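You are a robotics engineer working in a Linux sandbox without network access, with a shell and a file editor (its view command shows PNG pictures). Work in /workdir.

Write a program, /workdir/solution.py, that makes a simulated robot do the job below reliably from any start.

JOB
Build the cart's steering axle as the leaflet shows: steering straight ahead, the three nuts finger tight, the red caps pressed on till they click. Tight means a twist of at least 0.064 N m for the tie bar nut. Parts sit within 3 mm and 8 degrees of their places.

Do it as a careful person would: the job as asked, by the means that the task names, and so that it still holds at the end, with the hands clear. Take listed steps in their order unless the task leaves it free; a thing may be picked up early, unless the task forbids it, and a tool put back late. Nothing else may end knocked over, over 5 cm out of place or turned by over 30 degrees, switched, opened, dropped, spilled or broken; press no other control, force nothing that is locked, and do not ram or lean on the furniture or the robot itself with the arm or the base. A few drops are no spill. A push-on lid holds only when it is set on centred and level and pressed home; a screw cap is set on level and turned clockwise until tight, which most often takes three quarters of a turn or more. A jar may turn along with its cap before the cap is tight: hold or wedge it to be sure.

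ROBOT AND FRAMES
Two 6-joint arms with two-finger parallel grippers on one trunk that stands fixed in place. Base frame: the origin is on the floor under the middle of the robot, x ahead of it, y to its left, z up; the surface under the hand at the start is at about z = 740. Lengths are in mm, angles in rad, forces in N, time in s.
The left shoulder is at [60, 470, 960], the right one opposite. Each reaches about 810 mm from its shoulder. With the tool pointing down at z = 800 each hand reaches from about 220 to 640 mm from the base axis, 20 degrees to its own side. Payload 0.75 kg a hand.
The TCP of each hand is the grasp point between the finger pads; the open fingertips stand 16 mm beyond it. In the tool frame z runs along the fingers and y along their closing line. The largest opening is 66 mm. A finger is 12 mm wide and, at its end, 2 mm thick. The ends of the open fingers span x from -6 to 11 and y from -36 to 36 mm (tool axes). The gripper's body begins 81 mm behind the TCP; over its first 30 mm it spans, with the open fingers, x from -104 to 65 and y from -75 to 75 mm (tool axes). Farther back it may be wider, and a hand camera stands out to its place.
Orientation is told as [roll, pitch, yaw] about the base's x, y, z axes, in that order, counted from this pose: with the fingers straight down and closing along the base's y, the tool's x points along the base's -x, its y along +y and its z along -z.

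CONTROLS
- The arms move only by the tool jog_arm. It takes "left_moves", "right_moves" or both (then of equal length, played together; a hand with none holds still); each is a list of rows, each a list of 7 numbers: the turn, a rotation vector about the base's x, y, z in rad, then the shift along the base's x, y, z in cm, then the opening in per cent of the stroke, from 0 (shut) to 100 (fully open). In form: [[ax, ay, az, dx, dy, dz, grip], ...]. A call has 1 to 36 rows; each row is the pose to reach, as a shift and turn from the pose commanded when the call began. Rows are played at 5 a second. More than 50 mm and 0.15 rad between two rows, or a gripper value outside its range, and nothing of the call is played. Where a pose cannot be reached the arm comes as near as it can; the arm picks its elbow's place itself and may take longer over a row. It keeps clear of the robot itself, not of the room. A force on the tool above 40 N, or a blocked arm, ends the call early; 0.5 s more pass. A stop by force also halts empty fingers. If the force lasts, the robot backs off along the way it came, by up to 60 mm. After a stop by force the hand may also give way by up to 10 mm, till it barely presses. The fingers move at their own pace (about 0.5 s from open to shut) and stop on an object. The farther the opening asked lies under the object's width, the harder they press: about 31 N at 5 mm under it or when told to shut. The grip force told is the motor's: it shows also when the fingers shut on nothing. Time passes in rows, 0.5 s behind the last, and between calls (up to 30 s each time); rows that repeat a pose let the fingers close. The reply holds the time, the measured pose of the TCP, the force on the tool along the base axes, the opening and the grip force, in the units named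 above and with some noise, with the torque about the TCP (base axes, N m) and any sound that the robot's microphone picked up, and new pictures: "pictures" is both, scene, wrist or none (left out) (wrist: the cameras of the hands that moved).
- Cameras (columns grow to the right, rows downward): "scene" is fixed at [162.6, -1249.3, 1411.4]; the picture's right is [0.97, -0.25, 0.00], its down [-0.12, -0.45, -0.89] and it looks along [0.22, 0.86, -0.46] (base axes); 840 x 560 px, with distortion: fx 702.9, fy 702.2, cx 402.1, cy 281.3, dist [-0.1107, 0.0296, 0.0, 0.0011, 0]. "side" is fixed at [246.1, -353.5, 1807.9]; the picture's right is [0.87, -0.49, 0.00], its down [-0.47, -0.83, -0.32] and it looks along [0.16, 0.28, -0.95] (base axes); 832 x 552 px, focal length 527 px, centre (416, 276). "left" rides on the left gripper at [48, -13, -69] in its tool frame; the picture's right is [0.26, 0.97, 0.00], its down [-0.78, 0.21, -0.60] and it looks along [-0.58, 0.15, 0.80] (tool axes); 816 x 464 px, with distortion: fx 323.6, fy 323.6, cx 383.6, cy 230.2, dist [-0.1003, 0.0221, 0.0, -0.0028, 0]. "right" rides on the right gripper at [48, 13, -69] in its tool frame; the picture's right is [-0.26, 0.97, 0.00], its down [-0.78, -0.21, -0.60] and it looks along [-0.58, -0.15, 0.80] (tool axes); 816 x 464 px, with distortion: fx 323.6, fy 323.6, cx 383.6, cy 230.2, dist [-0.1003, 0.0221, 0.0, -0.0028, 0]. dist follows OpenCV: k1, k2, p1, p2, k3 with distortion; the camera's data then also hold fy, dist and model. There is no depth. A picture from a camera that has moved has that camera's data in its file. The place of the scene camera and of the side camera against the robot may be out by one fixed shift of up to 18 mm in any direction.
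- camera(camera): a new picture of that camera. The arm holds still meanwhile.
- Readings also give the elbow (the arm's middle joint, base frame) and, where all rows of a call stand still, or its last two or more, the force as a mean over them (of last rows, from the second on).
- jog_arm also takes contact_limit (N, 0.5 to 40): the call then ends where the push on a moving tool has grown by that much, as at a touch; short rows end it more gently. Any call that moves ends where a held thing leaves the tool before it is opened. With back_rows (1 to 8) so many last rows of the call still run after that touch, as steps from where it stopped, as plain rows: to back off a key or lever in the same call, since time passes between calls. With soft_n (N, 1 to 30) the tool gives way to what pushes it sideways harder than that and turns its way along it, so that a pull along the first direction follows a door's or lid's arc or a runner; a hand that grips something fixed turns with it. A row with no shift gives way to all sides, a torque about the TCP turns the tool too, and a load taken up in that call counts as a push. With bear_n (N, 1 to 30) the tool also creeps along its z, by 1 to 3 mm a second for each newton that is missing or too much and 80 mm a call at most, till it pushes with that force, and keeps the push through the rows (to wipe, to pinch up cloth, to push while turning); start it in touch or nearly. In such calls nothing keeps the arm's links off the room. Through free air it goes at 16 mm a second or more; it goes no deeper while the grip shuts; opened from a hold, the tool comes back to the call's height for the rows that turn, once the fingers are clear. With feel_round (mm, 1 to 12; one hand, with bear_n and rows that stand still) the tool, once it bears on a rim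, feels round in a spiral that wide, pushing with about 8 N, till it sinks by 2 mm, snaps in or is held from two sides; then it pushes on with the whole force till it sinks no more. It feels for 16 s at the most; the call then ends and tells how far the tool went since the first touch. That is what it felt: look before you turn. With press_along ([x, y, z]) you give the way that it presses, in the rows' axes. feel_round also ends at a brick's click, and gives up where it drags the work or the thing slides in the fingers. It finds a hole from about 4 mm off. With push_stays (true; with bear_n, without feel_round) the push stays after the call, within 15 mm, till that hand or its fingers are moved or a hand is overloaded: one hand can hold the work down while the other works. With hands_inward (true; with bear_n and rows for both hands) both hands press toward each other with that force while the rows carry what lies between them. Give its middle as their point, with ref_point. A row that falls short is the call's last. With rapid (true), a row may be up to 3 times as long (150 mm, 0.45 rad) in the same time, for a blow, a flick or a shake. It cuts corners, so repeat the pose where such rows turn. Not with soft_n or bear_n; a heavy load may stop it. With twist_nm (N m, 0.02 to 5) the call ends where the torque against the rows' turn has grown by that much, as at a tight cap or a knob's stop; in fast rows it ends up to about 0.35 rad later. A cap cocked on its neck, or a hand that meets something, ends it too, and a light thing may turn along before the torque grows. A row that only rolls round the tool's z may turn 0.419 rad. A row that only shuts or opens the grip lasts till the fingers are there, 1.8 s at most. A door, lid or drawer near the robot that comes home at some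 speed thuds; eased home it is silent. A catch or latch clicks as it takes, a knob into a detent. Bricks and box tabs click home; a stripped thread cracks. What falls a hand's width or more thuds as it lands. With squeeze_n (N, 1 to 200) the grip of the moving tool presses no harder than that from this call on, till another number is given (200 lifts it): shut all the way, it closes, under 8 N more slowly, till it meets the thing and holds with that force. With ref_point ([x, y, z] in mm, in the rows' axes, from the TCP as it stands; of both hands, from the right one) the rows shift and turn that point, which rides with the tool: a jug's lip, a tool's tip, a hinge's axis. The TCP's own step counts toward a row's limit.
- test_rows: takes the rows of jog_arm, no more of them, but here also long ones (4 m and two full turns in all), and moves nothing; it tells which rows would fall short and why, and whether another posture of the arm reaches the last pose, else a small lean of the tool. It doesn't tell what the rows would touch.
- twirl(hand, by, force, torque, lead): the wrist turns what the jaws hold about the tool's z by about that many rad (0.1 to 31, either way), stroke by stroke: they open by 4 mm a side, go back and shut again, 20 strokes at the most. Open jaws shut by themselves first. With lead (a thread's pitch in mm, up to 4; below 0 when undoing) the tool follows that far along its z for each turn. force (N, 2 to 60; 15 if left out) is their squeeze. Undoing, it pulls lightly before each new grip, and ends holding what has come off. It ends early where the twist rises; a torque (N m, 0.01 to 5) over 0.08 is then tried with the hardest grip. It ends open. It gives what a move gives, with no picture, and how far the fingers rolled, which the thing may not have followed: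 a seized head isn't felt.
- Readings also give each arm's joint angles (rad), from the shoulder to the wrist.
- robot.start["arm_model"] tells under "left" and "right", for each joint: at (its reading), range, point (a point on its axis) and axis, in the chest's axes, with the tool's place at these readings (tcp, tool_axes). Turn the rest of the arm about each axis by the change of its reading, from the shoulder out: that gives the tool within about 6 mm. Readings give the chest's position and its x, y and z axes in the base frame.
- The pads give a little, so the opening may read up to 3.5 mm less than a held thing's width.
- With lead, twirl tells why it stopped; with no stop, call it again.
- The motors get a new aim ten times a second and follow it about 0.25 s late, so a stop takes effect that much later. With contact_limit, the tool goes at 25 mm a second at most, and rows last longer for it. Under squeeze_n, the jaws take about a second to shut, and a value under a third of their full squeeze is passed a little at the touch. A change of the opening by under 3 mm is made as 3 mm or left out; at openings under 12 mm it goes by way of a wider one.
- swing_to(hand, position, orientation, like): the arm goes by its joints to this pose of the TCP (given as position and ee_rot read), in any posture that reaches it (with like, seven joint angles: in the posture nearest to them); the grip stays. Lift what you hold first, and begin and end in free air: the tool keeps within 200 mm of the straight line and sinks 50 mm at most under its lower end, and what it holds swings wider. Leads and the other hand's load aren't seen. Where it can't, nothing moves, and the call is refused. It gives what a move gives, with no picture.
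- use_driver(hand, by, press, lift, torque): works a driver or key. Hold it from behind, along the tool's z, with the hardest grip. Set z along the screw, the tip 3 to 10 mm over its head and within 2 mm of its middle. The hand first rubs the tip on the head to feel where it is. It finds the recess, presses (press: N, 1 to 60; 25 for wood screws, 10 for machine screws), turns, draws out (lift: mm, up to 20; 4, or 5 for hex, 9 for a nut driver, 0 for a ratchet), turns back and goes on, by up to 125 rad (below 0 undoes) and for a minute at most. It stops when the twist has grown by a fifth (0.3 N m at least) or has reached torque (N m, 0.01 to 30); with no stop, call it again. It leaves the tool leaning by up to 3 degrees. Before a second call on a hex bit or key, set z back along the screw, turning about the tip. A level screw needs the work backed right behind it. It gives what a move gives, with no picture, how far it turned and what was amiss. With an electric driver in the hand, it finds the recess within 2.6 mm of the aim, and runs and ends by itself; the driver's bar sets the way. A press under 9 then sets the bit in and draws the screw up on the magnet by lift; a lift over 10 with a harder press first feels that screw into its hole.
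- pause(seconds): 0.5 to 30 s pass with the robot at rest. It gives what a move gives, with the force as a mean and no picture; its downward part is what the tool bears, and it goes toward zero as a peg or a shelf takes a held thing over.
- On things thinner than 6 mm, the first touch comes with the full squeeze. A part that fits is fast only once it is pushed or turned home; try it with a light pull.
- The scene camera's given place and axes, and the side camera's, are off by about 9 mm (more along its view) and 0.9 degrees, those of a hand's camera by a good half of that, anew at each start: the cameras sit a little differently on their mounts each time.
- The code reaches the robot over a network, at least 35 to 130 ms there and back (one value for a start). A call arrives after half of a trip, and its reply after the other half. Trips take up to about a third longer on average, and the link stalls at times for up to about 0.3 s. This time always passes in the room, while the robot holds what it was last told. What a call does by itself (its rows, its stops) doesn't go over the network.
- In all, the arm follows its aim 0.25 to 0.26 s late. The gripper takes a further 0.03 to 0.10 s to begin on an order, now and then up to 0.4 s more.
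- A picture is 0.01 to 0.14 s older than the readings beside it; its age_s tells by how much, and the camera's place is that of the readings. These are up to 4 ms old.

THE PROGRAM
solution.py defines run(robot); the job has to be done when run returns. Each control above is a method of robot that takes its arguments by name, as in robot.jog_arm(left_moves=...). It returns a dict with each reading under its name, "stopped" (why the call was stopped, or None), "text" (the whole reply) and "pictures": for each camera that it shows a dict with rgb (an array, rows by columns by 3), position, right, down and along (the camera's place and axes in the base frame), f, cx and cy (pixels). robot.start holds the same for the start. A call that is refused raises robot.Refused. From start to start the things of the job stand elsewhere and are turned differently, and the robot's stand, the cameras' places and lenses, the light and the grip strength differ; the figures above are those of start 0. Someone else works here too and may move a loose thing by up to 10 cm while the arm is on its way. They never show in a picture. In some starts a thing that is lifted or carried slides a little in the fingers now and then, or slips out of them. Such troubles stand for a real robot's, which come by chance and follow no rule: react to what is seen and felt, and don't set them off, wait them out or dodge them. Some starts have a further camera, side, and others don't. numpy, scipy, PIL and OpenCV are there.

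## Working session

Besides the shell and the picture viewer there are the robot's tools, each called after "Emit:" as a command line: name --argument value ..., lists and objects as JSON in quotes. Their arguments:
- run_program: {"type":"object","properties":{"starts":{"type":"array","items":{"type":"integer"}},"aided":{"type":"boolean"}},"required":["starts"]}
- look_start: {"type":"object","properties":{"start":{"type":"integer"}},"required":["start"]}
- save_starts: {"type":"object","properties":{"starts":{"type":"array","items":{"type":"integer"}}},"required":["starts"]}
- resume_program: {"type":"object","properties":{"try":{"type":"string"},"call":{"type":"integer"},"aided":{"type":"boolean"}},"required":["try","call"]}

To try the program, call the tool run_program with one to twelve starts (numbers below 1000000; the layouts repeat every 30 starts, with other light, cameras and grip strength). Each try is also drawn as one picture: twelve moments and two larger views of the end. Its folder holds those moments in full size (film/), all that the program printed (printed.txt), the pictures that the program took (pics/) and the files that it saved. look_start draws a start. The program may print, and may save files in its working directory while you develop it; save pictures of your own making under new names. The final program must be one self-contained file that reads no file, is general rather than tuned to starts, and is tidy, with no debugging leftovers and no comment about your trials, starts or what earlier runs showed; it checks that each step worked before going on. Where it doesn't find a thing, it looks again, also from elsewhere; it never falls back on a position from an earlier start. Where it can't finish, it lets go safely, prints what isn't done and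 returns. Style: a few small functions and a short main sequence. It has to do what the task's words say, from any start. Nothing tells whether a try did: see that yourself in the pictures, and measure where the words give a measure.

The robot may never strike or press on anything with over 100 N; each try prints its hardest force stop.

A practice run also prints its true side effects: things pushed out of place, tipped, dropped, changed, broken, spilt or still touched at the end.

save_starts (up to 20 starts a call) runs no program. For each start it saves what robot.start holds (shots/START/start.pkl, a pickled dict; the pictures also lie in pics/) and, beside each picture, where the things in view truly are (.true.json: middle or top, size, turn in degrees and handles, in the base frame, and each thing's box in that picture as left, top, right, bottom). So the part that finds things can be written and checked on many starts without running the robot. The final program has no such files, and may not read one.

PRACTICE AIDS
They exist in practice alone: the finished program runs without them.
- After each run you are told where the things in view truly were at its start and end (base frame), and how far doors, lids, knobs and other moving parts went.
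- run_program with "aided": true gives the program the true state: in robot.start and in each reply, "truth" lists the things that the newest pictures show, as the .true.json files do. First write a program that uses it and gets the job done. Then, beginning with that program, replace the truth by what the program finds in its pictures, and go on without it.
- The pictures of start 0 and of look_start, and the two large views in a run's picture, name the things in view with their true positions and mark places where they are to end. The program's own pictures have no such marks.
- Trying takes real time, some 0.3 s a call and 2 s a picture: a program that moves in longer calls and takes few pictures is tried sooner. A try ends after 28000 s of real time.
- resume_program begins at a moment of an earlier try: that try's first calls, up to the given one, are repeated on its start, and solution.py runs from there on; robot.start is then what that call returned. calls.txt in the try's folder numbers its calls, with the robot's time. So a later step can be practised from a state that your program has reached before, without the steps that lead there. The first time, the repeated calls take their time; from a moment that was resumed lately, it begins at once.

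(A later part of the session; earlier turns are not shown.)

Emit:
run_program --starts '[0,4,7,11,13,15,23,24]' --aided true

```text
start 0: the program ran to its end; ended at 3313 s after 1796 calls; force stops 1, the hardest at 43 N; side effects: none; picture: runs/024_start0/film.png
truly, at the start (base frame, mm): left steering knuckle middle [553.0, 240.0, 768.0], turned 54.0 degrees; right steering knuckle middle [601.0, -301.0, 768.0], turned 23.0 degrees; steering yoke middle [551.0, -456.0, 768.0], turned 80.0 degrees; steering tie bar middle [581.0, -50.0, 768.0], turned -90.0 degrees; thrust collar middle [397.0, 170.0, 756.0], turned 20.0 degrees; link spacer middle [361.0, 127.0, 757.0], turned -2.0 degrees; tie bar washer middle [385.0, -282.0, 762.0], turned -90.0 degrees; thrust collar middle [304.0, 253.0, 756.0], turned 137.0 degrees; link spacer middle [392.0, 262.0, 757.0], turned 93.0 degrees; tie bar washer middle [385.0, -334.0, 762.0], turned -90.0 degrees; thrust collar middle [315.0, 322.0, 756.0], turned -114.0 degrees; link spacer middle [433.0, 384.0, 748.0], turned 178.0 degrees; tie bar washer middle [385.0, -386.0, 762.0], turned -90.0 degrees; drawbar pin middle [286.0, -177.0, 762.0], turned -132.0 degrees; tie bar nut middle [410.0, -542.0, 744.0], turned 70.0 degrees; kingpin cap middle [527.0, 36.0, 759.0], turned -104.0 degrees
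truly, at the end (base frame, mm): left steering knuckle middle [474.0, 80.0, 800.0], turned -138.0 degrees; right steering knuckle middle [434.0, -236.0, 800.0], turned -138.0 degrees; steering yoke middle [427.0, -48.0, 801.0], turned -138.0 degrees; steering tie bar middle [482.0, -109.0, 801.0], turned -90.0 degrees; thrust collar middle [429.0, -189.0, 781.0], turned -41.0 degrees; link spacer middle [482.0, -109.0, 794.0], turned -11.0 degrees; tie bar washer middle [482.0, 31.0, 804.0], turned -29.0 degrees; thrust collar middle [429.0, -49.0, 781.0], turned 2.0 degrees; link spacer middle [482.0, -249.0, 794.0], turned -99.0 degrees; tie bar washer middle [434.0, -249.0, 753.0], turned -132.0 degrees; thrust collar middle [429.0, 91.0, 781.0], turned -95.0 degrees; link spacer middle [481.0, 31.0, 794.0], turned -168.0 degrees; tie bar washer middle [482.0, -109.0, 804.0], turned 52.0 degrees; drawbar pin middle [286.0, -177.0, 762.0], turned -132.0 degrees; tie bar nut middle [531.0, -251.0, 756.0], turned -150.0 degrees; kingpin cap middle [428.0, 91.0, 825.0], turned -110.0 degrees
.6
[1735 3204s] lined up [-1.75  0.5 ] [-0.96  1.33  6.46 -0.07  0.03 -0.15]
[1736 3206s] threading [ 0.53  2.19  2.3   0.28 -0.47 -0.09] rise 3.0 [0.6, 1.1, 10.0]
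[1738 3209s] pull 10 [-0.6  -2.93  4.93] [1.4, 1.3, -1.0] 12.0
[1739 3210s] pull 15 [-0.66 -3.04 10.33] [0.7, 0.5, -2.9] 12.0
[1742 3219s] in hand 0.55 12.0 [-0.03  0.02 -0.13] [0.02 0.04 0.01]
[1742 3219s] track yoke 0.64 [ 0.47  1.1  -0.03] -52.2
[1743 3220s] lined up [ 0.75 -1.75] [ 0.75 -2.2   6.3   0.29 -0.03  0.04]
[1744 3221s] threading [ 3.22 -0.77  2.44  0.2  -0.38 -0.06] rise 3.0 [-4.2, -3.1, 5.7]
[1746 3225s] pull 10 [-0.22  0.93  6.38] [-0.1, 0.1, -1.9] 12.0
[1747 3226s] pull 15 [ 0.3   1.13 12.19] [4.6, 4.7, -1.4] 12.0
[1750 3234s] in hand 0.5 12.0 [-0.8   0.12  0.16] [ 0.01  0.02 -0.12]
[1750 3234s] track yoke 0.49 [ 0.37  1.08 -0.52] -50.7
[1752 3236s] lined up [-2.   0.5] [-1.61  0.74  5.72  0.37 -0.1   0.05]
[1753 3237s] threading [-0.79  1.95  2.78  0.23 -0.55  0.01] rise 3.0 [-3.7, -4.1, 6.4]
[1755 3241s] pull 10 [-0.93  1.14  4.8 ] [0.0, 1.1, -2.3] 12.0
[1756 3242s] pull 15 [-0.89  1.34 10.5 ] [-0.2, 0.7, -2.6] 12.0
[1759 3250s] in hand 0.58 12.0 [ 0.88 -0.01  0.01] [0.01 0.02 0.03]
[1759 3250s] track yoke 0.54 [0.36 1.   0.12] -50.0
[1763 3255s] lined up [ 0.5  -1.75] [ 0.23 -3.54  2.97 -0.25  0.15 -0.02]
[1764 3256s] threading [ 1.39 -2.3   2.08  0.15 -0.18 -0.1 ] rise 3.0 [0.9, -0.3, 3.9]
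[1766 3259s] pull 10 [-1.42  0.21  8.16] [0.1, 0.3, -2.5] 12.0
[1769 3268s] in hand 0.61 12.0 [0.02 0.13 0.05] [ 0.01  0.08 -0.06]
[1769 3268s] track yoke 0.57 [ 0.26  0.84 -0.33] -49.0
[1773 3272s] lined up [-2.  0.] [-1.38 -0.4   5.96 -0.18  0.15 -0.15]
[1774 3273s] threading [-0.92  2.18  2.48  0.27 -0.29  0.18] rise 3.0 [1.3, -0.5, 3.5]
[1776 3277s] pull 10 [-1.43  0.62  8.26] [1.1, 0.5, -2.3] 12.0
[1779 3285s] in hand 0.49 12.0 [-0.29 -0.07 -0.26] [ 0.01 -0.02  0.11]
[1779 3285s] track yoke 0.68 [ 0.49  1.39 -0.01] -48.3
[1783 3290s] lined up [-2.25  0.  ] [-0.24  1.57  6.85  0.3  -0.6  -0.06]
[1784 3291s] threading [-0.4   1.89  1.73  0.71 -0.59 -0.01] rise 3.0 [-0.6, -1.3, 9.9]
[1786 3295s] pull 10 [ 0.26 -0.18  9.87] [4.8, 3.5, -0.8] 12.0
Trying again, as the nut does not go on its pin.
Stopped, as the nut does not go on its pin. Not done: the nuts, the drawbar pin, steering straight ahead.
[1791 3304s] set down [-1.57 -0.75 -0.98 -0.21  0.4  -0.15]
[1794 3309s] examine nut 0.87 [ 103.22 -200.79    4.  ] moved [-1.15 -0.52 -1.56] tilt 0
[1796 3313s] MARK end
real s 5887 cpu s 233

start 4: the program ran to its end; ended at 556 s after 243 calls; force stops 0; side effects: none; picture: runs/024_start4/film.png
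truly, at the start (base frame, mm): left steering knuckle middle [536.0, 244.0, 768.0], turned -90.0 degrees; right steering knuckle middle [577.0, -351.0, 768.0], turned 9.0 degrees; steering yoke middle [441.0, -492.0, 763.0], turned -76.0 degrees; steering tie bar middle [581.0, -50.0, 768.0], turned -90.0 degrees; thrust collar middle [339.0, 272.0, 756.0], turned -26.0 degrees; link spacer middle [309.0, 218.0, 757.0], turned 149.0 degrees; tie bar washer middle [385.0, -282.0, 762.0], turned -90.0 degrees; thrust collar middle [477.0, 175.0, 756.0], turned 3.0 degrees; link spacer middle [547.0, 160.0, 757.0], turned -85.0 degrees; tie bar washer middle [385.0, -334.0, 762.0], turned -90.0 degrees; thrust collar middle [415.0, 297.0, 756.0], turned 101.0 degrees; link spacer middle [279.0, 145.0, 745.0], turned -146.0 degrees; tie bar washer middle [385.0, -386.0, 762.0], turned -90.0 degrees; drawbar pin middle [283.0, -248.0, 762.0], turned -74.0 degrees; tie bar nut middle [275.0, -325.0, 744.0], turned -31.0 degrees; kingpin cap middle [263.0, 87.0, 747.0], turned -26.0 degrees
truly, at the end (base frame, mm): left steering knuckle middle [467.0, 118.0, 800.0], turned -90.0 degrees; right steering knuckle middle [467.0, -217.0, 800.0], turned -90.0 degrees; steering yoke middle [427.0, -50.0, 801.0], turned -91.0 degrees; steering tie bar middle [581.0, -50.0, 768.0], turned -90.0 degrees; thrust collar middle [429.0, -50.0, 781.0], turned 152.0 degrees; link spacer middle [309.0, 218.0, 757.0], turned 149.0 degrees; tie bar washer middle [385.0, -282.0, 762.0], turned -90.0 degrees; thrust collar middle [428.0, 90.0, 781.0], turned 22.0 degrees; link spacer middle [547.0, 160.0, 757.0], turned -85.0 degrees; tie bar washer middle [385.0, -334.0, 762.0], turned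 -90.0 degrees; thrust collar middle [429.0, -190.0, 781.0], turned 49.0 degrees; link spacer middle [279.0, 145.0, 745.0], turned -146.0 degrees; tie bar washer middle [385.0, -386.0, 762.0], turned -90.0 degrees; drawbar pin middle [283.0, -248.0, 762.0], turned -74.0 degrees; tie bar nut middle [275.0, -325.0, 744.0], turned -31.0 degrees; kingpin cap middle [263.0, 87.0, 747.0], turned -26.0 degrees
y.
[219 482s] MARK red cap
[221 490s] CALL jog_arm None ['right hand out of reach, approached as far as the arm can']
[221 490s] KEY right hand out of reach, approached as far as the arm can row 17 (row 17: the arm would meet the robot's body; short by 3.0 mm and 0.052 rad)
Trying again, as the right arm was stopped on its way.
[222 491s] MARK red cap
[224 500s] CALL jog_arm None ['right hand out of reach, approached as far as the arm can']
[224 500s] KEY right hand out of reach, approached as far as the arm can row 17 (row 17: the arm would meet the robot's body; short by 3.0 mm and 0.052 rad)
Trying again, as the right arm was stopped on its way.
[225 501s] MARK red cap
[227 509s] CALL jog_arm None ['right hand out of reach, approached as far as the arm can']
[227 509s] KEY right hand out of reach, approached as far as the arm can row 17 (row 17: the arm would meet the robot's body; short by 4.0 mm and 0.07 rad)
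Trying again, as the right arm was stopped on its way.
[228 510s] MARK red cap
[230 519s] CALL jog_arm None ['right hand out of reach, approached as far as the arm can']
[230 519s] KEY right hand out of reach, approached as far as the arm can row 18 (row 18: the arm would meet the robot's body; short by 27.0 mm and 0.035 rad)
Trying again, as the right arm was stopped on its way.
[231 520s] MARK red cap
[233 529s] CALL jog_arm None ['right hand out of reach, approached as far as the arm can']
[233 529s] KEY right hand out of reach, approached as far as the arm can row 18 (row 18: the arm would meet the robot's body; short by 24.0 mm and 0.052 rad)
Trying again, as the right arm was stopped on its way.
[234 529s] MARK red cap
[236 538s] CALL jog_arm None ['right hand out of reach, approached as far as the arm can']
[236 538s] KEY right hand out of reach, approached as far as the arm can row 18 (row 18: the arm would meet the robot's body; short by 24.0 mm and 0.052 rad)
Trying again, as the right arm was stopped on its way.
[237 539s] MARK red cap
[239 548s] CALL jog_arm None ['right hand out of reach, approached as far as the arm can']
[239 548s] KEY right hand out of reach, approached as far as the arm can row 18 (row 18: the arm would meet the robot's body; short by 27.0 mm and 0.035 rad)
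Trying again, as the right arm was stopped on its way.
Stopped, as the right arm was stopped on its way. Not done: the red caps, the spacers, the tie bar, the washers, the nuts, the drawbar pin, steering straight ahead.
[243 556s] MARK end
real s 705 cpu s 92

start 7: the program ran to its end; ended at 501 s after 232 calls; force stops 0; side effects: none; picture: runs/024_start7/film.png
truly, at the start (base frame, mm): left steering knuckle middle [539.0, 251.0, 768.0], turned -117.0 degrees; right steering knuckle middle [565.0, -326.0, 768.0], turned -133.0 degrees; steering yoke middle [445.0, -518.0, 756.0], turned 74.0 degrees; steering tie bar middle [581.0, -50.0, 768.0], turned -90.0 degrees; thrust collar middle [540.0, -70.0, 756.0], turned -6.0 degrees; link spacer middle [266.0, 282.0, 745.0], turned 155.0 degrees; tie bar washer middle [385.0, -282.0, 762.0], turned -90.0 degrees; thrust collar middle [527.0, 151.0, 756.0], turned -137.0 degrees; link spacer middle [416.0, 290.0, 757.0], turned 124.0 degrees; tie bar washer middle [385.0, -334.0, 762.0], turned -90.0 degrees; thrust collar middle [297.0, 336.0, 756.0], turned -158.0 degrees; link spacer middle [345.0, 357.0, 757.0], turned 22.0 degrees; tie bar washer middle [385.0, -386.0, 762.0], turned -90.0 degrees; drawbar pin middle [432.0, -280.0, 774.0], turned 171.0 degrees; tie bar nut middle [344.0, -341.0, 756.0], turned 25.0 degrees; kingpin cap middle [630.0, 124.0, 751.0], turned -101.0 degrees
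truly, at the end (base frame, mm): left steering knuckle middle [467.0, 117.0, 800.0], turned -91.0 degrees; right steering knuckle middle [467.0, -217.0, 800.0], turned -90.0 degrees; steering yoke middle [426.0, -50.0, 801.0], turned -90.0 degrees; steering tie bar middle [581.0, -50.0, 768.0], turned -90.0 degrees; thrust collar middle [428.0, -189.0, 781.0], turned 140.0 degrees; link spacer middle [266.0, 282.0, 745.0], turned 155.0 degrees; tie bar washer middle [385.0, -282.0, 762.0], turned -90.0 degrees; thrust collar middle [428.0, 90.0, 781.0], turned -153.0 degrees; link spacer middle [416.0, 290.0, 757.0], turned 124.0 degrees; tie bar washer middle [385.0, -334.0, 762.0], turned -90.0 degrees; thrust collar middle [428.0, -50.0, 781.0], turned -77.0 degrees; link spacer middle [345.0, 357.0, 757.0], turned 22.0 degrees; tie bar washer middle [385.0, -386.0, 762.0], turned -90.0 degrees; drawbar pin middle [432.0, -280.0, 774.0], turned 171.0 degrees; tie bar nut middle [344.0, -341.0, 756.0], turned 25.0 degrees; kingpin cap middle [630.0, 124.0, 751.0], turned -101.0 degrees
 0.97 [-144.22   57.36   -0.78] moved [ 0.9  -1.96  1.13] tilt 41
[211 464s] plan right 1.8 True [  -0.  -140.    64.7] tilt 26
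[213 468s] CALL jog_arm None ['right hand out of reach, approached as far as the arm can']
[213 468s] KEY right hand out of reach, approached as far as the arm can row 1 (row 1: the arm would meet the robot's body; short by 12.0 mm and 0.035 rad)
[214 469s] CALL swing_to stopped (right hand): the arm was blocked (hand on the robot's body); the commanded pose is now the measured one []
[215 470s] CALL jog_arm None ['right hand out of reach, approached as far as the arm can']
[215 470s] KEY right hand out of reach, approached as far as the arm can row 2 (row 2: the arm would meet the robot's body; short by 10.0 mm and 0.035 rad)
[216 470s] CALL swing_to stopped (right hand): the arm was blocked (hand on the robot's body); the commanded pose is now the measured one []
[217 471s] CALL jog_arm None ['right hand out of reach, approached as far as the arm can']
[217 471s] KEY right hand out of reach, approached as far as the arm can row 2 (row 2: the arm would meet the robot's body; short by 10.0 mm and 0.035 rad)
[218 472s] CALL swing_to stopped (right hand): the arm was blocked (hand on the robot's body); the commanded pose is now the measured one []
[218 472s] at grasp [-3.26  4.22 31.75  2.54  0.46 -3.67]
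[219 473s] CALL jog_arm None ['right hand out of reach, approached as far as the arm can']
[219 473s] KEY right hand out of reach, approached as far as the arm can row 1 (row 1: the arm would meet the robot's body; short by 13.0 mm and 0.052 rad)
[221 474s] CALL jog_arm None ['right hand out of reach, approached as far as the arm can']
[221 474s] KEY right hand out of reach, approached as far as the arm can row 1 (row 1: the arm would meet the robot's body; short by 23.0 mm and 0.07 rad)
[223 477s] gripped [-3.87  7.18 29.21  4.    1.52 -2.61] 0.0 of 22.0
Trying again, as the fingers have missed the red cap.
[226 482s] MARK red cap
[228 492s] CALL jog_arm None ['right hand out of reach, approached as far as the arm can']
[228 492s] KEY right hand out of reach, approached as far as the arm can row 17 (row 17: the arm would meet the robot's body; short by 10.0 mm and 0.017 rad)
Trying again, as the right arm was stopped on its way.
Stopped, as the right arm was stopped on its way. Not done: the red caps, the spacers, the tie bar, the washers, the nuts, the drawbar pin, steering straight ahead.
[232 501s] MARK end
real s 680 cpu s 102

start 11: the program ran to its end; ended at 358 s after 118 calls; force stops 0; side effects: none; picture: runs/024_start11/film.png
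truly, at the start (base frame, mm): left steering knuckle middle [493.0, 316.0, 768.0], turned 102.0 degrees; right steering knuckle middle [566.0, -467.0, 756.0], turned -95.0 degrees; steering yoke middle [367.0, -438.0, 763.0], turned 98.0 degrees; steering tie bar middle [581.0, 0.0, 768.0], turned -90.0 degrees; thrust collar middle [345.0, 26.0, 756.0], turned -35.0 degrees; link spacer middle [520.0, 130.0, 757.0], turned 91.0 degrees; tie bar washer middle [385.0, -232.0, 762.0], turned -90.0 degrees; thrust collar middle [414.0, 196.0, 756.0], turned -180.0 degrees; link spacer middle [507.0, 208.0, 757.0], turned 40.0 degrees; tie bar washer middle [385.0, -284.0, 762.0], turned -90.0 degrees; thrust collar middle [460.0, 419.0, 756.0], turned 57.0 degrees; link spacer middle [367.0, 410.0, 757.0], turned -139.0 degrees; tie bar washer middle [385.0, -336.0, 762.0], turned -90.0 degrees; drawbar pin middle [294.0, -142.0, 774.0], turned 17.0 degrees; tie bar nut middle [533.0, -358.0, 756.0], turned -51.0 degrees; kingpin cap middle [404.0, 308.0, 759.0], turned 60.0 degrees
truly, at the end (base frame, mm): left steering knuckle middle [493.0, 316.0, 768.0], turned 102.0 degrees; right steering knuckle middle [566.0, -467.0, 756.0], turned -95.0 degrees; steering yoke middle [367.0, -438.0, 763.0], turned 98.0 degrees; steering tie bar middle [581.0, 0.0, 768.0], turned -90.0 degrees; thrust collar middle [427.0, -140.0, 781.0], turned -32.0 degrees; link spacer middle [520.0, 130.0, 757.0], turned 91.0 degrees; tie bar washer middle [385.0, -232.0, 762.0], turned -90.0 degrees; thrust collar middle [414.0, 196.0, 756.0], turned -179.0 degrees; link spacer middle [507.0, 208.0, 757.0], turned 40.0 degrees; tie bar washer middle [385.0, -284.0, 762.0], turned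 -90.0 degrees; thrust collar middle [460.0, 419.0, 756.0], turned 57.0 degrees; link spacer middle [367.0, 410.0, 757.0], turned -139.0 degrees; tie bar washer middle [385.0, -336.0, 762.0], turned -90.0 degrees; drawbar pin middle [294.0, -142.0, 774.0], turned 17.0 degrees; tie bar nut middle [533.0, -358.0, 756.0], turned -51.0 degrees; kingpin cap middle [404.0, 308.0, 759.0], turned 60.0 degrees
 rise 50 [-2.5, -2.9, 7.3]
[74 247s] in hand 0.51 23.9 [ 0.59  0.05 -0.25] [ 0.03 -0.94  0.03]
[74 247s] track beam 0.71 [ 0.11 -0.01  0.06] 0.0
[76 249s] lined up [-0.75 -0.75] [-0.44 -0.52 53.55  0.15 -0.14  0.11]
[77 250s] threading [-0.49 -0.3  45.76  0.07 -0.07 -0.15] rise 50 [-0.1, -1.4, 9.5]
[78 251s] down 0 [ 0.87  1.04 40.94  0.42 -0.45 -0.34] [-3.2, -3.6, 16.5]
[79 252s] down 0 [ 2.16  1.91 36.09  0.55 -0.57 -0.5 ] [-2.6, -2.0, 14.5]
[80 254s] down 0 [ 1.34  1.67 21.53  0.09 -0.14 -0.36] [3.0, 2.0, 1.6]
[81 255s] down 0 [ 1.43  1.85  7.24 -0.01 -0.17 -0.19] [2.0, 1.5, 0.9]
[82 256s] down 0 [ 1.41  1.58 -0.38  0.04 -0.2  -0.22] [2.1, 0.6, 7.1]
[85 261s] track beam 0.64 [-0.05  0.09  0.11] 0.0
[85 261s] seat thrust collar 0.36 0.33 [ 0.03 -0.04  0.54]
[85 261s] MARK thrust collar
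[88 273s] examine thrust collar 0.31 [ 31.6  419.36   8.9 ] moved [-0.25 -0.03  3.49] tilt 75
Trying again, as the thrust collar is not where it was seen.
[88 273s] MARK thrust collar
[92 284s] examine thrust collar 0.15 [ 33.32 420.66  12.55] moved [1.56 0.62 6.94] tilt 57
Trying again, as the thrust collar is not where it was seen.
[92 284s] MARK thrust collar
[96 296s] examine thrust collar 0.0 [ 31.96 420.42  12.35] moved [-0.02  0.4   6.41] tilt 64
Trying again, as the thrust collar is not where it was seen.
[96 296s] MARK thrust collar
[100 308s] examine thrust collar -0.3 [ 31.38 419.72   3.94] moved [-0.32 -0.05 -3.28] tilt 0
Trying again, as the thrust collar is not where it was seen.
[100 308s] MARK thrust collar
[104 319s] examine thrust collar -0.24 [ 31.29 419.83   4.01] moved [-0.66 -0.15 -1.52] tilt 0
Trying again, as the thrust collar is not where it was seen.
[104 319s] MARK thrust collar
[108 331s] examine thrust collar -0.22 [ 31.43 419.56   4.16] moved [-0.39 -0.38 -1.41] tilt 0
Trying again, as the thrust collar is not where it was seen.
[108 331s] MARK thrust collar
[112 343s] examine thrust collar 0.13 [ 31.57 420.19   5.28] moved [-0.07 -0.04 -0.84] tilt 9
Trying again, as the thrust collar is not where it was seen.
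[112 343s] MARK thrust collar
[116 354s] examine thrust collar 0.06 [ 35.14 422.03  12.19] moved [3.58 2.05 5.23] tilt 72
Trying again, as the thrust collar is not where it was seen.
Stopped, as the thrust collar is not where it was seen. Not done: the thrust collars, the yoke and the knuckles, the red caps, the spacers, the tie bar, the washers, the nuts, the drawbar pin, steering straight ahead.
[118 358s] MARK end
real s 472 cpu s 85

start 13: the program ran to its end; ended at 394 s after 161 calls; force stops 0; side effects: none; picture: runs/024_start13/film.png
truly, at the start (base frame, mm): left steering knuckle middle [623.0, 221.0, 768.0], turned -151.0 degrees; right steering knuckle middle [546.0, -310.0, 768.0], turned 157.0 degrees; steering yoke middle [627.0, -508.0, 756.0], turned 76.0 degrees; steering tie bar middle [631.0, -50.0, 768.0], turned -90.0 degrees; thrust collar middle [559.0, 0.0, 756.0], turned -163.0 degrees; link spacer middle [376.0, -51.0, 757.0], turned -152.0 degrees; tie bar washer middle [435.0, -282.0, 762.0], turned -90.0 degrees; thrust collar middle [492.0, 276.0, 756.0], turned 37.0 degrees; link spacer middle [424.0, 256.0, 757.0], turned 141.0 degrees; tie bar washer middle [435.0, -334.0, 762.0], turned -90.0 degrees; thrust collar middle [544.0, 343.0, 756.0], turned 55.0 degrees; link spacer middle [431.0, 310.0, 757.0], turned 45.0 degrees; tie bar washer middle [435.0, -386.0, 762.0], turned -90.0 degrees; drawbar pin middle [355.0, -188.0, 774.0], turned -25.0 degrees; tie bar nut middle [504.0, -416.0, 756.0], turned 117.0 degrees; kingpin cap middle [462.0, 146.0, 759.0], turned 84.0 degrees
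truly, at the end (base frame, mm): left steering knuckle middle [623.0, 221.0, 768.0], turned -151.0 degrees; right steering knuckle middle [546.0, -310.0, 768.0], turned 157.0 degrees; steering yoke middle [627.0, -508.0, 756.0], turned 76.0 degrees; steering tie bar middle [631.0, -50.0, 768.0], turned -90.0 degrees; thrust collar middle [408.0, 270.0, 756.0], turned 57.0 degrees; link spacer middle [393.0, -146.0, 757.0], turned -152.0 degrees; tie bar washer middle [435.0, -282.0, 762.0], turned -90.0 degrees; thrust collar middle [478.0, -190.0, 781.0], turned -128.0 degrees; link spacer middle [425.0, 256.0, 757.0], turned 140.0 degrees; tie bar washer middle [435.0, -334.0, 762.0], turned -90.0 degrees; thrust collar middle [478.0, -50.0, 781.0], turned -67.0 degrees; link spacer middle [431.0, 310.0, 757.0], turned 45.0 degrees; tie bar washer middle [435.0, -386.0, 762.0], turned -90.0 degrees; drawbar pin middle [355.0, -188.0, 774.0], turned -25.0 degrees; tie bar nut middle [504.0, -416.0, 756.0], turned 117.0 degrees; kingpin cap middle [462.0, 146.0, 759.0], turned 84.0 degrees
 track beam 0.6 [-0.01  0.41  0.11] 0.0
[118 302s] lined up [-0.25  0.25] [ 0.37  0.34 52.59 -0.02 -0.14  0.01]
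[119 303s] threading [-0.19  0.25 44.44  0.05  0.11  0.06] rise 50 [0.7, 0.0, 1.4]
[120 304s] down 0 [-0.02 -0.08 30.02  0.13  0.17  0.1 ] [-0.4, 1.1, 0.6]
[121 305s] down 0 [ 0.47 -0.14 15.29  0.04  0.14  0.21] [-0.8, -0.1, 1.4]
[122 306s] down 0 [ 0.69 -0.09  2.99  0.01 -0.    0.25] [-1.5, 1.0, 3.9]
[123 307s] down 0 [ 0.7  -0.08  2.9   0.04 -0.05  0.25] [-3.8, 2.1, 6.7]
[124 308s] down 1 [ 0.84 -0.17  2.95  0.07 -0.29  0.37] [-6.4, 4.8, 10.1]
[125 309s] down 2 [ 0.89 -0.19  2.9  -0.59 -1.01  0.15] [-4.5, 2.7, 9.8]
[126 311s] down 3 [ 1.06 -0.12  2.92  1.07 -1.41  0.66] [-11.3, 11.9, 14.0]
[127 312s] down 4 [ 0.97 -0.36  2.59  0.21  0.71  1.14] [-12.5, 11.7, 15.4]
[128 313s] down 5 [ 1.16 -0.4   2.76 -1.21 -0.46  0.3 ] [-4.1, 1.4, 10.1]
Trying again, as the thrust collar sticks on its pin.
[132 322s] set down [ 0.61  0.22  2.21 -0.11 -0.03 -0.25]
[135 327s] examine thrust collar -0.36 [-70.37 320.36   3.98] moved [ 1.14  0.12 -2.41] tilt 0
Trying again, as the thrust collar is not where it was seen.
[135 327s] MARK thrust collar
[139 338s] examine thrust collar -0.05 [-70.31 320.41   3.96] moved [-0.18 -0.21  0.02] tilt 0
Trying again, as the thrust collar is not where it was seen.
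[139 338s] MARK thrust collar
[143 348s] examine thrust collar -0.2 [-70.23 320.32   3.86] moved [-0.18 -0.62 -0.17] tilt 0
Trying again, as the thrust collar is not where it was seen.
[143 348s] MARK thrust collar
[147 359s] examine thrust collar 0.0 [-70.21 320.34   3.98] moved [ 0.02 -0.54 -0.02] tilt 0
Trying again, as the thrust collar is not where it was seen.
[147 359s] MARK thrust collar
[151 369s] examine thrust collar -0.01 [-69.74 320.37   3.93] moved [ 0.45 -0.67 -0.1 ] tilt 0
Trying again, as the thrust collar is not where it was seen.
[151 369s] MARK thrust collar
[155 380s] examine thrust collar -0.05 [-70.2  320.52   3.84] moved [ 0.09 -0.34 -0.15] tilt 0
Trying again, as the thrust collar is not where it was seen.
[155 380s] MARK thrust collar
[159 390s] examine thrust collar -0.06 [-70.02 320.25   3.95] moved [ 0.11 -0.86 -0.01] tilt 0
Trying again, as the thrust collar is not where it was seen.
Stopped, as the thrust collar is not where it was seen. Not done: the thrust collars, the yoke and the knuckles, the red caps, the spacers, the tie bar, the washers, the nuts, the drawbar pin, steering straight ahead.
[161 394s] MARK end
real s 570 cpu s 82

start 15: the program ran to its end; ended at 2209 s after 1150 calls; force stops 0; side effects: none; picture: runs/024_start15/film.png
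truly, at the start (base frame, mm): left steering knuckle middle [569.0, 181.0, 768.0], turned 144.0 degrees; right steering knuckle middle [599.0, -393.0, 769.0], turned 108.0 degrees; steering yoke middle [388.0, -571.0, 763.0], turned 130.0 degrees; steering tie bar middle [581.0, -100.0, 768.0], turned -90.0 degrees; thrust collar middle [529.0, 6.0, 756.0], turned -5.0 degrees; link spacer middle [502.0, 70.0, 757.0], turned -110.0 degrees; tie bar washer middle [385.0, -332.0, 762.0], turned -90.0 degrees; thrust collar middle [417.0, 135.0, 756.0], turned -163.0 degrees; link spacer middle [445.0, 217.0, 757.0], turned 58.0 degrees; tie bar washer middle [385.0, -384.0, 762.0], turned -90.0 degrees; thrust collar middle [492.0, 275.0, 756.0], turned -179.0 degrees; link spacer middle [411.0, 316.0, 757.0], turned -104.0 degrees; tie bar washer middle [385.0, -436.0, 762.0], turned -90.0 degrees; drawbar pin middle [503.0, -284.0, 774.0], turned 165.0 degrees; tie bar nut middle [442.0, -404.0, 756.0], turned -20.0 degrees; kingpin cap middle [305.0, 78.0, 759.0], turned 19.0 degrees
truly, at the end (base frame, mm): left steering knuckle middle [474.0, 29.0, 800.0], turned -140.0 degrees; right steering knuckle middle [432.0, -287.0, 800.0], turned -140.0 degrees; steering yoke middle [427.0, -98.0, 801.0], turned -141.0 degrees; steering tie bar middle [480.0, -161.0, 801.0], turned -90.0 degrees; thrust collar middle [429.0, 41.0, 781.0], turned -41.0 degrees; link spacer middle [480.0, -20.0, 794.0], turned 109.0 degrees; tie bar washer middle [480.0, -301.0, 804.0], turned -99.0 degrees; thrust collar middle [429.0, -100.0, 781.0], turned 138.0 degrees; link spacer middle [480.0, -300.0, 794.0], turned -80.0 degrees; tie bar washer middle [480.0, -21.0, 804.0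], turned -42.0 degrees; thrust collar middle [429.0, -239.0, 781.0], turned 150.0 degrees; link spacer middle [480.0, -161.0, 794.0], turned -144.0 degrees; tie bar washer middle [479.0, -161.0, 804.0], turned -54.0 degrees; drawbar pin middle [492.0, -304.0, 760.0], turned 155.0 degrees; tie bar nut middle [480.0, -21.0, 809.0], turned -50.0 degrees; kingpin cap middle [429.0, -99.0, 825.0], turned -4.0 degrees
18.0, 809.0], -47.0, 1)]
[1087 2094s] track yoke 0.41 [ 0.25  0.79 -0.66] -47.9
[1090 2098s] nut taken [ 0.13  0.48  0.99  0.24 -0.07  0.37] opening 12.8 height 6.0
[1091 2099s] CALL jog_arm stopped in row 3 (right hand): the torque grew by the amount asked; the commanded pose is now the measured one []
[1092 2100s] stroke True 0.03 False 13.0 [-0.5, -1.0, 4.1] [-0.01, 0.0, 0.08] [('ar nut', [483.0, -19.0, 809.0], -47.0, 1)]
[1095 2104s] track yoke 0.42 [ 0.56  0.42 -0.79] -48.3
[1098 2108s] nut taken [ 0.19 -0.52  0.63  0.08 -0.06  0.35] opening 12.8 height 6.0
[1099 2109s] CALL jog_arm stopped in row 3 (right hand): the torque grew by the amount asked; the commanded pose is now the measured one []
[1100 2110s] stroke True 0.05 False 13.0 [-0.4, -0.7, 3.0] [0.04, -0.09, 0.04] [('ar nut', [481.0, -20.0, 809.0], -49.0, 1)]
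[1103 2114s] track yoke 0.41 [0.55 0.14 0.49] -50.4
[1105 2117s] nut taken [-0.47  0.44  0.48 -0.04 -0.16  0.21] opening 12.8 height 6.0
[1106 2118s] CALL jog_arm stopped in row 3 (right hand): the torque grew by the amount asked; the commanded pose is now the measured one []
[1107 2119s] stroke True 0.03 False 13.0 [2.0, 1.2, 0.4] [-0.02, -0.05, 0.04] [('ar nut', [479.0, -21.0, 809.0], -50.0, 1)]
[1110 2123s] track yoke 0.49 [0.36 0.47 0.39] -51.7
[1113 2127s] nut taken [ 0.63  0.11 -0.46  0.12  0.04  0.13] opening 13.0 height 6.0
[1114 2134s] stroke True 1.8 True 11.7 [-2.5, -3.7, 3.1] [-0.05, 0.05, 0.05] [('ar nut', [480.0, -21.0, 809.0], -50.0, 1)]
[1117 2139s] track yoke 0.14 [ 0.71 -0.13 -0.36] -31.0
[1121 2145s] nut taken [-1.49 -1.82 -1.76 -0.22  0.32  0.03] opening 0.0 height 5.6
[1124 2148s] track yoke 0.13 [ 0.72  0.43 -0.54] -30.9
[1128 2154s] nut taken [-0.22  0.1  -0.03 -0.02  0.04 -0.02] opening 0.0 height 5.6
[1131 2157s] track yoke 0.11 [ 0.6   0.49 -0.3 ] -31.3
[1134 2161s] nut taken [-0.78  0.   -0.36  0.17 -0.05  0.11] opening 0.0 height 5.6
[1137 2165s] track yoke 0.13 [ 0.8   0.42 -0.49] -31.7
[1140 2169s] nut taken [-0.46 -0.6  -1.32 -0.03  0.16  0.15] opening 0.0 height 5.6
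Trying again, as the nut is not on its stud.
[1142 2172s] MARK nut
Trying again, as no hand can take the nut.
[1148 2193s] MARK nut
Trying again, as no hand can take the nut.
[1148 2193s] MARK nut
Trying again, as no hand can take the nut.
[1148 2193s] MARK nut
Trying again, as no hand can take the nut.
Stopped, as no hand can take the nut. Not done: the nuts, the drawbar pin, steering straight ahead.
[1150 2209s] MARK end
real s 3856 cpu s 222

start 23: the program ran to its end; ended at 1507 s after 798 calls; force stops 0; side effects: none; picture: runs/024_start23/film.png
truly, at the start (base frame, mm): left steering knuckle middle [471.0, 296.0, 768.0], turned -90.0 degrees; right steering knuckle middle [434.0, -255.0, 768.0], turned 49.0 degrees; steering yoke middle [451.0, -385.0, 768.0], turned -90.0 degrees; steering tie bar middle [531.0, 0.0, 768.0], turned -90.0 degrees; thrust collar middle [458.0, 220.0, 756.0], turned 71.0 degrees; link spacer middle [262.0, 274.0, 757.0], turned -180.0 degrees; tie bar washer middle [335.0, -232.0, 762.0], turned -90.0 degrees; thrust collar middle [295.0, -7.0, 756.0], turned 68.0 degrees; link spacer middle [291.0, 49.0, 757.0], turned -55.0 degrees; tie bar washer middle [335.0, -284.0, 762.0], turned -90.0 degrees; thrust collar middle [422.0, 403.0, 756.0], turned -159.0 degrees; link spacer middle [380.0, 439.0, 745.0], turned 171.0 degrees; tie bar washer middle [335.0, -336.0, 762.0], turned -90.0 degrees; drawbar pin middle [231.0, -142.0, 762.0], turned -11.0 degrees; tie bar nut middle [555.0, -234.0, 756.0], turned -165.0 degrees; kingpin cap middle [397.0, 313.0, 759.0], turned -98.0 degrees
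truly, at the end (base frame, mm): left steering knuckle middle [371.0, 188.0, 800.0], turned -27.0 degrees; right steering knuckle middle [419.0, -116.0, 800.0], turned -26.0 degrees; steering yoke middle [377.0, -1.0, 801.0], turned -27.0 degrees; steering tie bar middle [414.0, 73.0, 801.0], turned -90.0 degrees; thrust collar middle [378.0, 1.0, 781.0], turned 71.0 degrees; link spacer middle [415.0, 212.0, 794.0], turned -116.0 degrees; tie bar washer middle [281.0, -1.0, 753.0], turned 141.0 degrees; thrust collar middle [378.0, -139.0, 781.0], turned 61.0 degrees; link spacer middle [415.0, 72.0, 794.0], turned -42.0 degrees; tie bar washer middle [412.0, -67.0, 804.0], turned -69.0 degrees; thrust collar middle [379.0, 141.0, 781.0], turned 175.0 degrees; link spacer middle [413.0, -67.0, 794.0], turned -172.0 degrees; tie bar washer middle [415.0, 72.0, 804.0], turned 142.0 degrees; drawbar pin middle [231.0, -142.0, 762.0], turned -11.0 degrees; tie bar nut middle [555.0, -234.0, 756.0], turned -165.0 degrees; kingpin cap middle [379.0, 141.0, 825.0], turned 93.0 degrees
 9.54  0.41 -0.34 -0.05] rise 12.3 [-4.6, -4.2, 8.9]
[742 1372s] in hand 0.0 18.6 [0. 0. 0.] [-0. -0. -0.]
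[742 1372s] track yoke 0.34 [-0.34  0.55  0.88] 63.1
[743 1373s] lined up [2.   0.75] [ 1.4   0.28 16.67  0.11 -0.26  0.12]
[744 1375s] threading [ 2.19  1.29  7.14  0.33  0.06 -0.29] rise 12.3 [-1.9, -3.2, 0.2]
[745 1376s] down 0 [ 2.74  1.69  0.52  0.55 -0.25 -0.35] [0.7, 1.6, 6.4]
[748 1380s] track yoke 0.46 [0.03 0.5  1.25] 63.1
[748 1380s] seat washer 0.5 0.0 [0. 0. 0.]
[748 1380s] MARK washer
[750 1391s] examine washer 0.88 [ -44.14 -234.27    6.2 ] moved [-0.86 -1.57 -3.68] tilt 31
[750 1391s] plan right 4.6 False [-100.     0.     3.9] tilt 16
[754 1400s] at grasp [-0.26  0.85  0.79  0.52 -0.33  0.05]
[755 1402s] gripped [ 0.64 -0.45  0.3   0.41 -0.29 -0.13] 18.4 of 20.0
[756 1404s] in hand 0.32 18.4 [-0.14 -0.05 -0.07] [ 0.   -0.08 -0.  ]
[760 1414s] set down [ 0.69  1.7   5.52  0.3  -0.13  0.14]
[763 1418s] examine washer 0.89 [-97.98  -1.78   0.94] moved [ 1.07 -3.57 -5.77] tilt 0
[763 1418s] MARK washer
[766 1431s] examine washer 0.12 [-97.5   -1.06   1.01] moved [0.48 0.72 0.06] tilt 0
Trying again, as the washer is not where it was seen.
[766 1431s] MARK washer
[770 1441s] examine washer 0.14 [-96.86  -1.93   0.83] moved [ 0.52 -0.67 -0.18] tilt 0
Trying again, as the washer is not where it was seen.
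[770 1441s] MARK washer
[774 1451s] examine washer 0.1 [-96.48  -1.99   0.85] moved [ 0.82 -0.47 -0.12] tilt 0
Trying again, as the washer is not where it was seen.
[774 1451s] MARK washer
[778 1462s] examine washer 0.11 [-97.13  -1.21   0.97] moved [0.57 0.3  0.02] tilt 0
Trying again, as the washer is not where it was seen.
[778 1462s] MARK washer
[782 1472s] examine washer 0.16 [-96.73  -2.07   0.76] moved [ 0.74 -0.19 -0.23] tilt 0
Trying again, as the washer is not where it was seen.
[782 1472s] MARK washer
[786 1482s] examine washer 0.08 [-97.02  -1.14   0.92] moved [ 0.61  0.34 -0.05] tilt 0
Trying again, as the washer is not where it was seen.
[786 1482s] MARK washer
[790 1492s] examine washer 0.05 [-96.84  -1.37   0.83] moved [ 0.72 -0.   -0.14] tilt 0
Trying again, as the washer is not where it was seen.
[790 1492s] MARK washer
[794 1502s] examine washer 0.12 [-96.71  -1.68   0.8 ] moved [ 0.82 -0.11 -0.17] tilt 0
Trying again, as the washer is not where it was seen.
Stopped, as the washer is not where it was seen. Not done: the washers, the nuts, the drawbar pin, steering straight ahead.
[796 1507s] MARK end
real s 2093 cpu s 174

start 24: the program ran to its end; ended at 1025 s after 453 calls; force stops 0; side effects: none; picture: runs/024_start24/film.png
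truly, at the start (base frame, mm): left steering knuckle middle [627.0, 222.0, 768.0], turned 151.0 degrees; right steering knuckle middle [697.0, -333.0, 758.0], turned -80.0 degrees; steering yoke middle [542.0, -460.0, 768.0], turned 90.0 degrees; steering tie bar middle [631.0, -50.0, 768.0], turned -90.0 degrees; thrust collar middle [581.0, 72.0, 756.0], turned 66.0 degrees; link spacer middle [548.0, 3.0, 757.0], turned 162.0 degrees; tie bar washer middle [435.0, -282.0, 762.0], turned -90.0 degrees; thrust collar middle [566.0, 116.0, 756.0], turned 17.0 degrees; link spacer middle [431.0, 174.0, 757.0], turned -53.0 degrees; tie bar washer middle [435.0, -334.0, 762.0], turned -90.0 degrees; thrust collar middle [524.0, 366.0, 756.0], turned 149.0 degrees; link spacer middle [328.0, 123.0, 745.0], turned 61.0 degrees; tie bar washer middle [435.0, -386.0, 762.0], turned -90.0 degrees; drawbar pin middle [440.0, -245.0, 774.0], turned -33.0 degrees; tie bar nut middle [393.0, -387.0, 756.0], turned -105.0 degrees; kingpin cap middle [371.0, 286.0, 759.0], turned 163.0 degrees
truly, at the end (base frame, mm): left steering knuckle middle [472.0, 136.0, 800.0], turned -28.0 degrees; right steering knuckle middle [493.0, -236.0, 800.0], turned -127.0 degrees; steering yoke middle [478.0, -49.0, 801.0], turned -172.0 degrees; steering tie bar middle [631.0, -50.0, 768.0], turned -90.0 degrees; thrust collar middle [479.0, 89.0, 781.0], turned 168.0 degrees; link spacer middle [548.0, 3.0, 757.0], turned 162.0 degrees; tie bar washer middle [435.0, -282.0, 762.0], turned -90.0 degrees; thrust collar middle [479.0, -51.0, 781.0], turned -8.0 degrees; link spacer middle [542.0, -239.0, 794.0], turned -120.0 degrees; tie bar washer middle [435.0, -334.0, 762.0], turned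 -90.0 degrees; thrust collar middle [479.0, -191.0, 781.0], turned 16.0 degrees; link spacer middle [489.0, -130.0, 795.0], turned 4.0 degrees; tie bar washer middle [435.0, -386.0, 762.0], turned -90.0 degrees; drawbar pin middle [440.0, -245.0, 774.0], turned -33.0 degrees; tie bar nut middle [393.0, -387.0, 756.0], turned -105.0 degrees; kingpin cap middle [479.0, -51.0, 825.0], turned -9.0 degrees
 spacer
[409 934s] examine spacer 0.78 [-97.55  39.26   5.16] moved [ 0.29 -0.3   0.14] tilt 0
[409 934s] plan right 0.7 True [ 16.63 -78.25  36.7 ] tilt 7
[412 938s] at grasp [-2.64 -0.23 -1.51 -0.53  0.36  0.4 ]
[414 940s] gripped [-0.53  0.97  1.72 -0.35  0.22  0.28] 14.7 of 15.6
[415 942s] in hand 0.58 14.7 [-0.75  0.1  -0.38] [-0.04 -0.08  0.03]
[417 945s] in hand 0.59 14.7 [ 0.02  0.2  -0.23] [-0.04 -0.03  0.  ]
[417 945s] track yoke 0.41 [ 0.82  0.49 -0.42] -84.7
[421 949s] lined up [0. 0.] [ 0.17  0.45 30.64 -0.06  0.02  0.18]
[422 950s] threading [ 2.31  1.87 25.6   0.7  -0.68 -0.15] rise 26.3 [-0.1, 0.1, 8.3]
[424 952s] in hand 0.51 14.7 [ 0.47  0.18 -0.07] [-0.01  0.05 -0.01]
[424 952s] track yoke 0.38 [ 0.51  0.46 -0.65] -84.0
[428 957s] lined up [-0.25  0.  ] [-0.65 -1.28 27.92 -0.04 -0.29 -0.03]
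[429 958s] threading [ 1.95 -0.77 20.77  0.4  -0.19 -0.19] rise 26.3 [-2.2, -1.4, 1.2]
[430 959s] down 0 [ 2.92 -0.66  7.88  0.21 -0.37 -0.23] [0.9, 0.5, 1.4]
[431 960s] down 0 [ 3.37 -0.54  0.97  0.22 -0.36 -0.21] [1.3, -0.3, 2.3]
[434 964s] track yoke 0.36 [ 0.71  0.35 -0.17] -82.3
[434 964s] seat spacer 0.54 0.48 [ 0.13 -0.24  0.34]
[436 971s] track left knuckle 0.49 [-0.24 -0.51  0.62] -1.0
[441 983s] at grasp [-1.3  -2.15  0.33  0.09 -0.   -0.02]
[444 986s] gripped [-0.8   0.15  0.3   0.47  0.29 -0.04] 21.8 of 22.0
[445 988s] track left knuckle 0.5 [ 0.99 -1.17  0.28] 15.3
[445 988s] steer 16.2 [2.8, -3.8, 0.8] 21.8
[446 990s] track left knuckle 0.55 [ 0.87 -0.98  0.74] 31.5
[446 990s] steer 33.4 [4.3, -3.2, -0.4] 21.8
[447 991s] track left knuckle 0.55 [ 0.71 -0.66  0.8 ] 49.5
[447 991s] steer 50.6 [4.1, -4.3, -0.7] 21.8
[448 993s] track left knuckle 0.4 [ 0.48 -0.86  0.67] 62.1
[448 993s] steer 62.4 [5.3, -4.2, 0.2] 21.8
[451 997s] MARK spacer
Trying again, as no hand can take the spacer.
[451 997s] MARK spacer
Trying again, as no hand can take the spacer.
[451 997s] MARK spacer
Trying again, as no hand can take the spacer.
[451 997s] MARK spacer
Trying again, as no hand can take the spacer.
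[451 997s] MARK spacer
Trying again, as no hand can take the spacer.
[451 997s] MARK spacer
Trying again, as no hand can take the spacer.
[451 997s] MARK spacer
Trying again, as no hand can take the spacer.
[451 997s] MARK spacer
Trying again, as no hand can take the spacer.
Stopped, as no hand can take the spacer. Not done: the spacers, the tie bar, the washers, the nuts, the drawbar pin, steering straight ahead.
[453 1025s] MARK end
real s 1344 cpu s 163
```

```bash
cd /workdir; head -40 /tmp/mon.txt; grep Mem /tmp/mon.txt | awk '{print $3}' | sort -n | tail -1; pkill -f "seq 1 250"; for s in 0 4 7 11 13 15 23 24; do echo "== $s"; grep -n "Trying\|Stopped\|Traceback\|Error" runs/024_start$s/printed.txt | cut -c1-150 | awk -F: '{c=$0; sub(/^[0-9]+:/,"",c); if (c!=p) print; p=c}'; done
```

```text
18:42:01
Mem:            3984         341        3602          13         264        3642
  RSS %CPU CMD
14096  0.2 /process_api --firecracker-init --addr 0.0.0.0:2024 --max-ws-buffer-size 32768 --block-lo
 5128  0.0 bash /dev/fd/3
18:42:31
Mem:            3984         614        3309          13         284        3369
  RSS %CPU CMD
18:43:01
Mem:            3984        1286        2597          13         324        2698
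  RSS %CPU CMD
18:43:31
Mem:            3984        1842        2008          13         359        2142
  RSS %CPU CMD
18:44:01
Mem:            3984        2453        1367          13         389        1531
  RSS %CPU CMD
18:44:31
Mem:            3984        2865         942          13         402        1119
  RSS %CPU CMD
18:45:01
Mem:            3984        3017         796          13         395         966
  RSS %CPU CMD
3233
== 0
89:Trying again, as the right knuckle is not where it was seen.
287:Trying again, as the spacer sticks on its pin.
516:Trying again, as the nut is not on its stud.
593:Trying again, as the nut does not go on its pin.
1083:Stopped, as the nut does not go on its pin. Not done: the nuts, the drawbar pin, steering straight ahead.
== 4
134:Trying again, as the right arm was stopped on its way.
163:Stopped, as the right arm was stopped on its way. Not done: the red caps, the spacers, the tie bar, the washers, the nuts, the drawbar pin, steeri
== 7
114:Trying again, as the right arm was stopped on its way.
153:Trying again, as the fingers have missed the red cap.
157:Trying again, as the right arm was stopped on its way.
158:Stopped, as the right arm was stopped on its way. Not done: the red caps, the spacers, the tie bar, the washers, the nuts, the drawbar pin, steeri
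== 11
3:Trying again, as the thrust collar is not where it was seen.
53:Stopped, as the thrust collar is not where it was seen. Not done: the thrust collars, the yoke and the knuckles, the red caps, the spacers, the tie
== 13
62:Trying again, as the thrust collar sticks on its pin.
65:Trying again, as the thrust collar is not where it was seen.
84:Stopped, as the thrust collar is not where it was seen. Not done: the thrust collars, the yoke and the knuckles, the red caps, the spacers, the tie
== 15
292:Trying again, as the right arm was stopped on its way.
301:Trying again, as the tie bar is not in its seat.
371:Trying again, as the washer is not where it was seen.
483:Trying again, as the nut is not on its stud.
561:Trying again, as the nut does not go on its pin.
719:Trying again, as the nut is not on its stud.
721:Trying again, as no hand can take the nut.
728:Stopped, as no hand can take the nut. Not done: the nuts, the drawbar pin, steering straight ahead.
== 23
35:Trying again, as the thrust collar is not where it was seen.
72:Trying again, as the right knuckle is not where it was seen.
172:Trying again, as the red cap does not go on its pin.
352:Trying again, as the tie bar sticks on its pin.
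481:Trying again, as the washer is not where it was seen.
503:Stopped, as the washer is not where it was seen. Not done: the washers, the nuts, the drawbar pin, steering straight ahead.
== 24
243:Trying again, as no hand can take the spacer.
258:Stopped, as no hand can take the spacer. Not done: the spacers, the tie bar, the washers, the nuts, the drawbar pin, steering straight ahead.
```

```bash
cd /workdir && for s in 0 15 23 24; do echo "== $s"; grep "MARK" runs/024_start$s/printed.txt | sed 's/MARK//' | tr '\n' ' ' | cut -c1-2500; echo; done
```

```text
== 0
[35 114s]  thrust collar [48 170s]  thrust collar [67 207s]  thrust collar [111 274s]  thrust collar [131 310s]  yoke [153 352s]  right knuckle [155 358s]  right knuckle [180 408s]  left knuckle [202 449s]  red cap [215 476s]  red cap [241 525s]  red cap [323 636s]  red cap [346 679s]  spacer [359 706s]  spacer [390 762s]  spacer [422 825s]  spacer [449 872s]  spacer [465 899s]  set_steering [505 976s]  tie bar [522 1009s]  washer [540 1040s]  washer [580 1108s]  washer [594 1138s]  washer [612 1170s]  nut [627 1204s]  nut [648 1243s]  tighten [734 1402s]  nut [753 1437s]  tighten [805 1512s]  nut [956 1791s]  nut [1100 2058s]  nut [1242 2320s]  nut [1396 2575s]  nut [1518 2804s]  nut [1660 3063s]  nut [1796 3313s]  end 

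== 15
[38 126s]  thrust collar [51 180s]  thrust collar [70 217s]  thrust collar [84 246s]  thrust collar [103 281s]  thrust collar [130 325s]  yoke [153 366s]  right knuckle [182 415s]  left knuckle [201 450s]  red cap [223 490s]  red cap [249 531s]  red cap [271 571s]  spacer [284 599s]  spacer [321 662s]  spacer [335 692s]  spacer [369 758s]  spacer [388 788s]  set_steering [426 860s]  tie bar [440 893s]  set_steering [443 900s]  tie bar [460 935s]  washer [474 959s]  washer [508 1016s]  washer [521 1043s]  washer [524 1056s]  washer [541 1085s]  nut [555 1118s]  nut [568 1147s]  nut [589 1186s]  tighten [669 1339s]  nut [688 1374s]  tighten [722 1429s]  nut [875 1742s]  nut [1006 1979s]  nut [1024 2011s]  tighten [1142 2172s]  nut [1148 2193s]  nut [1148 2193s]  nut [1148 2193s]  nut [1150 2209s]  end 

== 23
[39 125s]  thrust collar [60 189s]  thrust collar [84 229s]  thrust collar [86 236s]  thrust collar [98 278s]  thrust collar [123 325s]  yoke [145 366s]  right knuckle [147 372s]  right knuckle [176 419s]  left knuckle [196 454s]  red cap [210 484s]  red cap [305 607s]  red cap [327 653s]  red cap [353 700s]  red cap [379 745s]  spacer [416 840s]  spacer [447 895s]  spacer [467 934s]  spacer [483 963s]  set_steering [521 1035s]  tie bar [578 1113s]  set_steering [638 1225s]  tie bar [656 1259s]  washer [672 1286s]  washer [748 1380s]  washer [763 1418s]  washer [766 1431s]  washer [770 1441s]  washer [774 1451s]  washer [778 1462s]  washer [782 1472s]  washer [786 1482s]  washer [790 1492s]  washer [796 1507s]  end 

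== 24
[37 116s]  thrust collar [51 173s]  thrust collar [72 222s]  thrust collar [110 284s]  thrust collar [132 328s]  yoke [154 371s]  right knuckle [178 413s]  left knuckle [201 457s]  red cap [224 499s]  red cap [249 553s]  red cap [286 619s]  spacer [331 739s]  spacer [392 895s]  spacer [406 921s]  spacer [451 997s]  spacer [451 997s]  spacer [451 997s]  spacer [451 997s]  spacer [451 997s]  spacer [451 997s]  spacer [451 997s]  spacer [451 997s]  spacer [453 1025s]  end 
```

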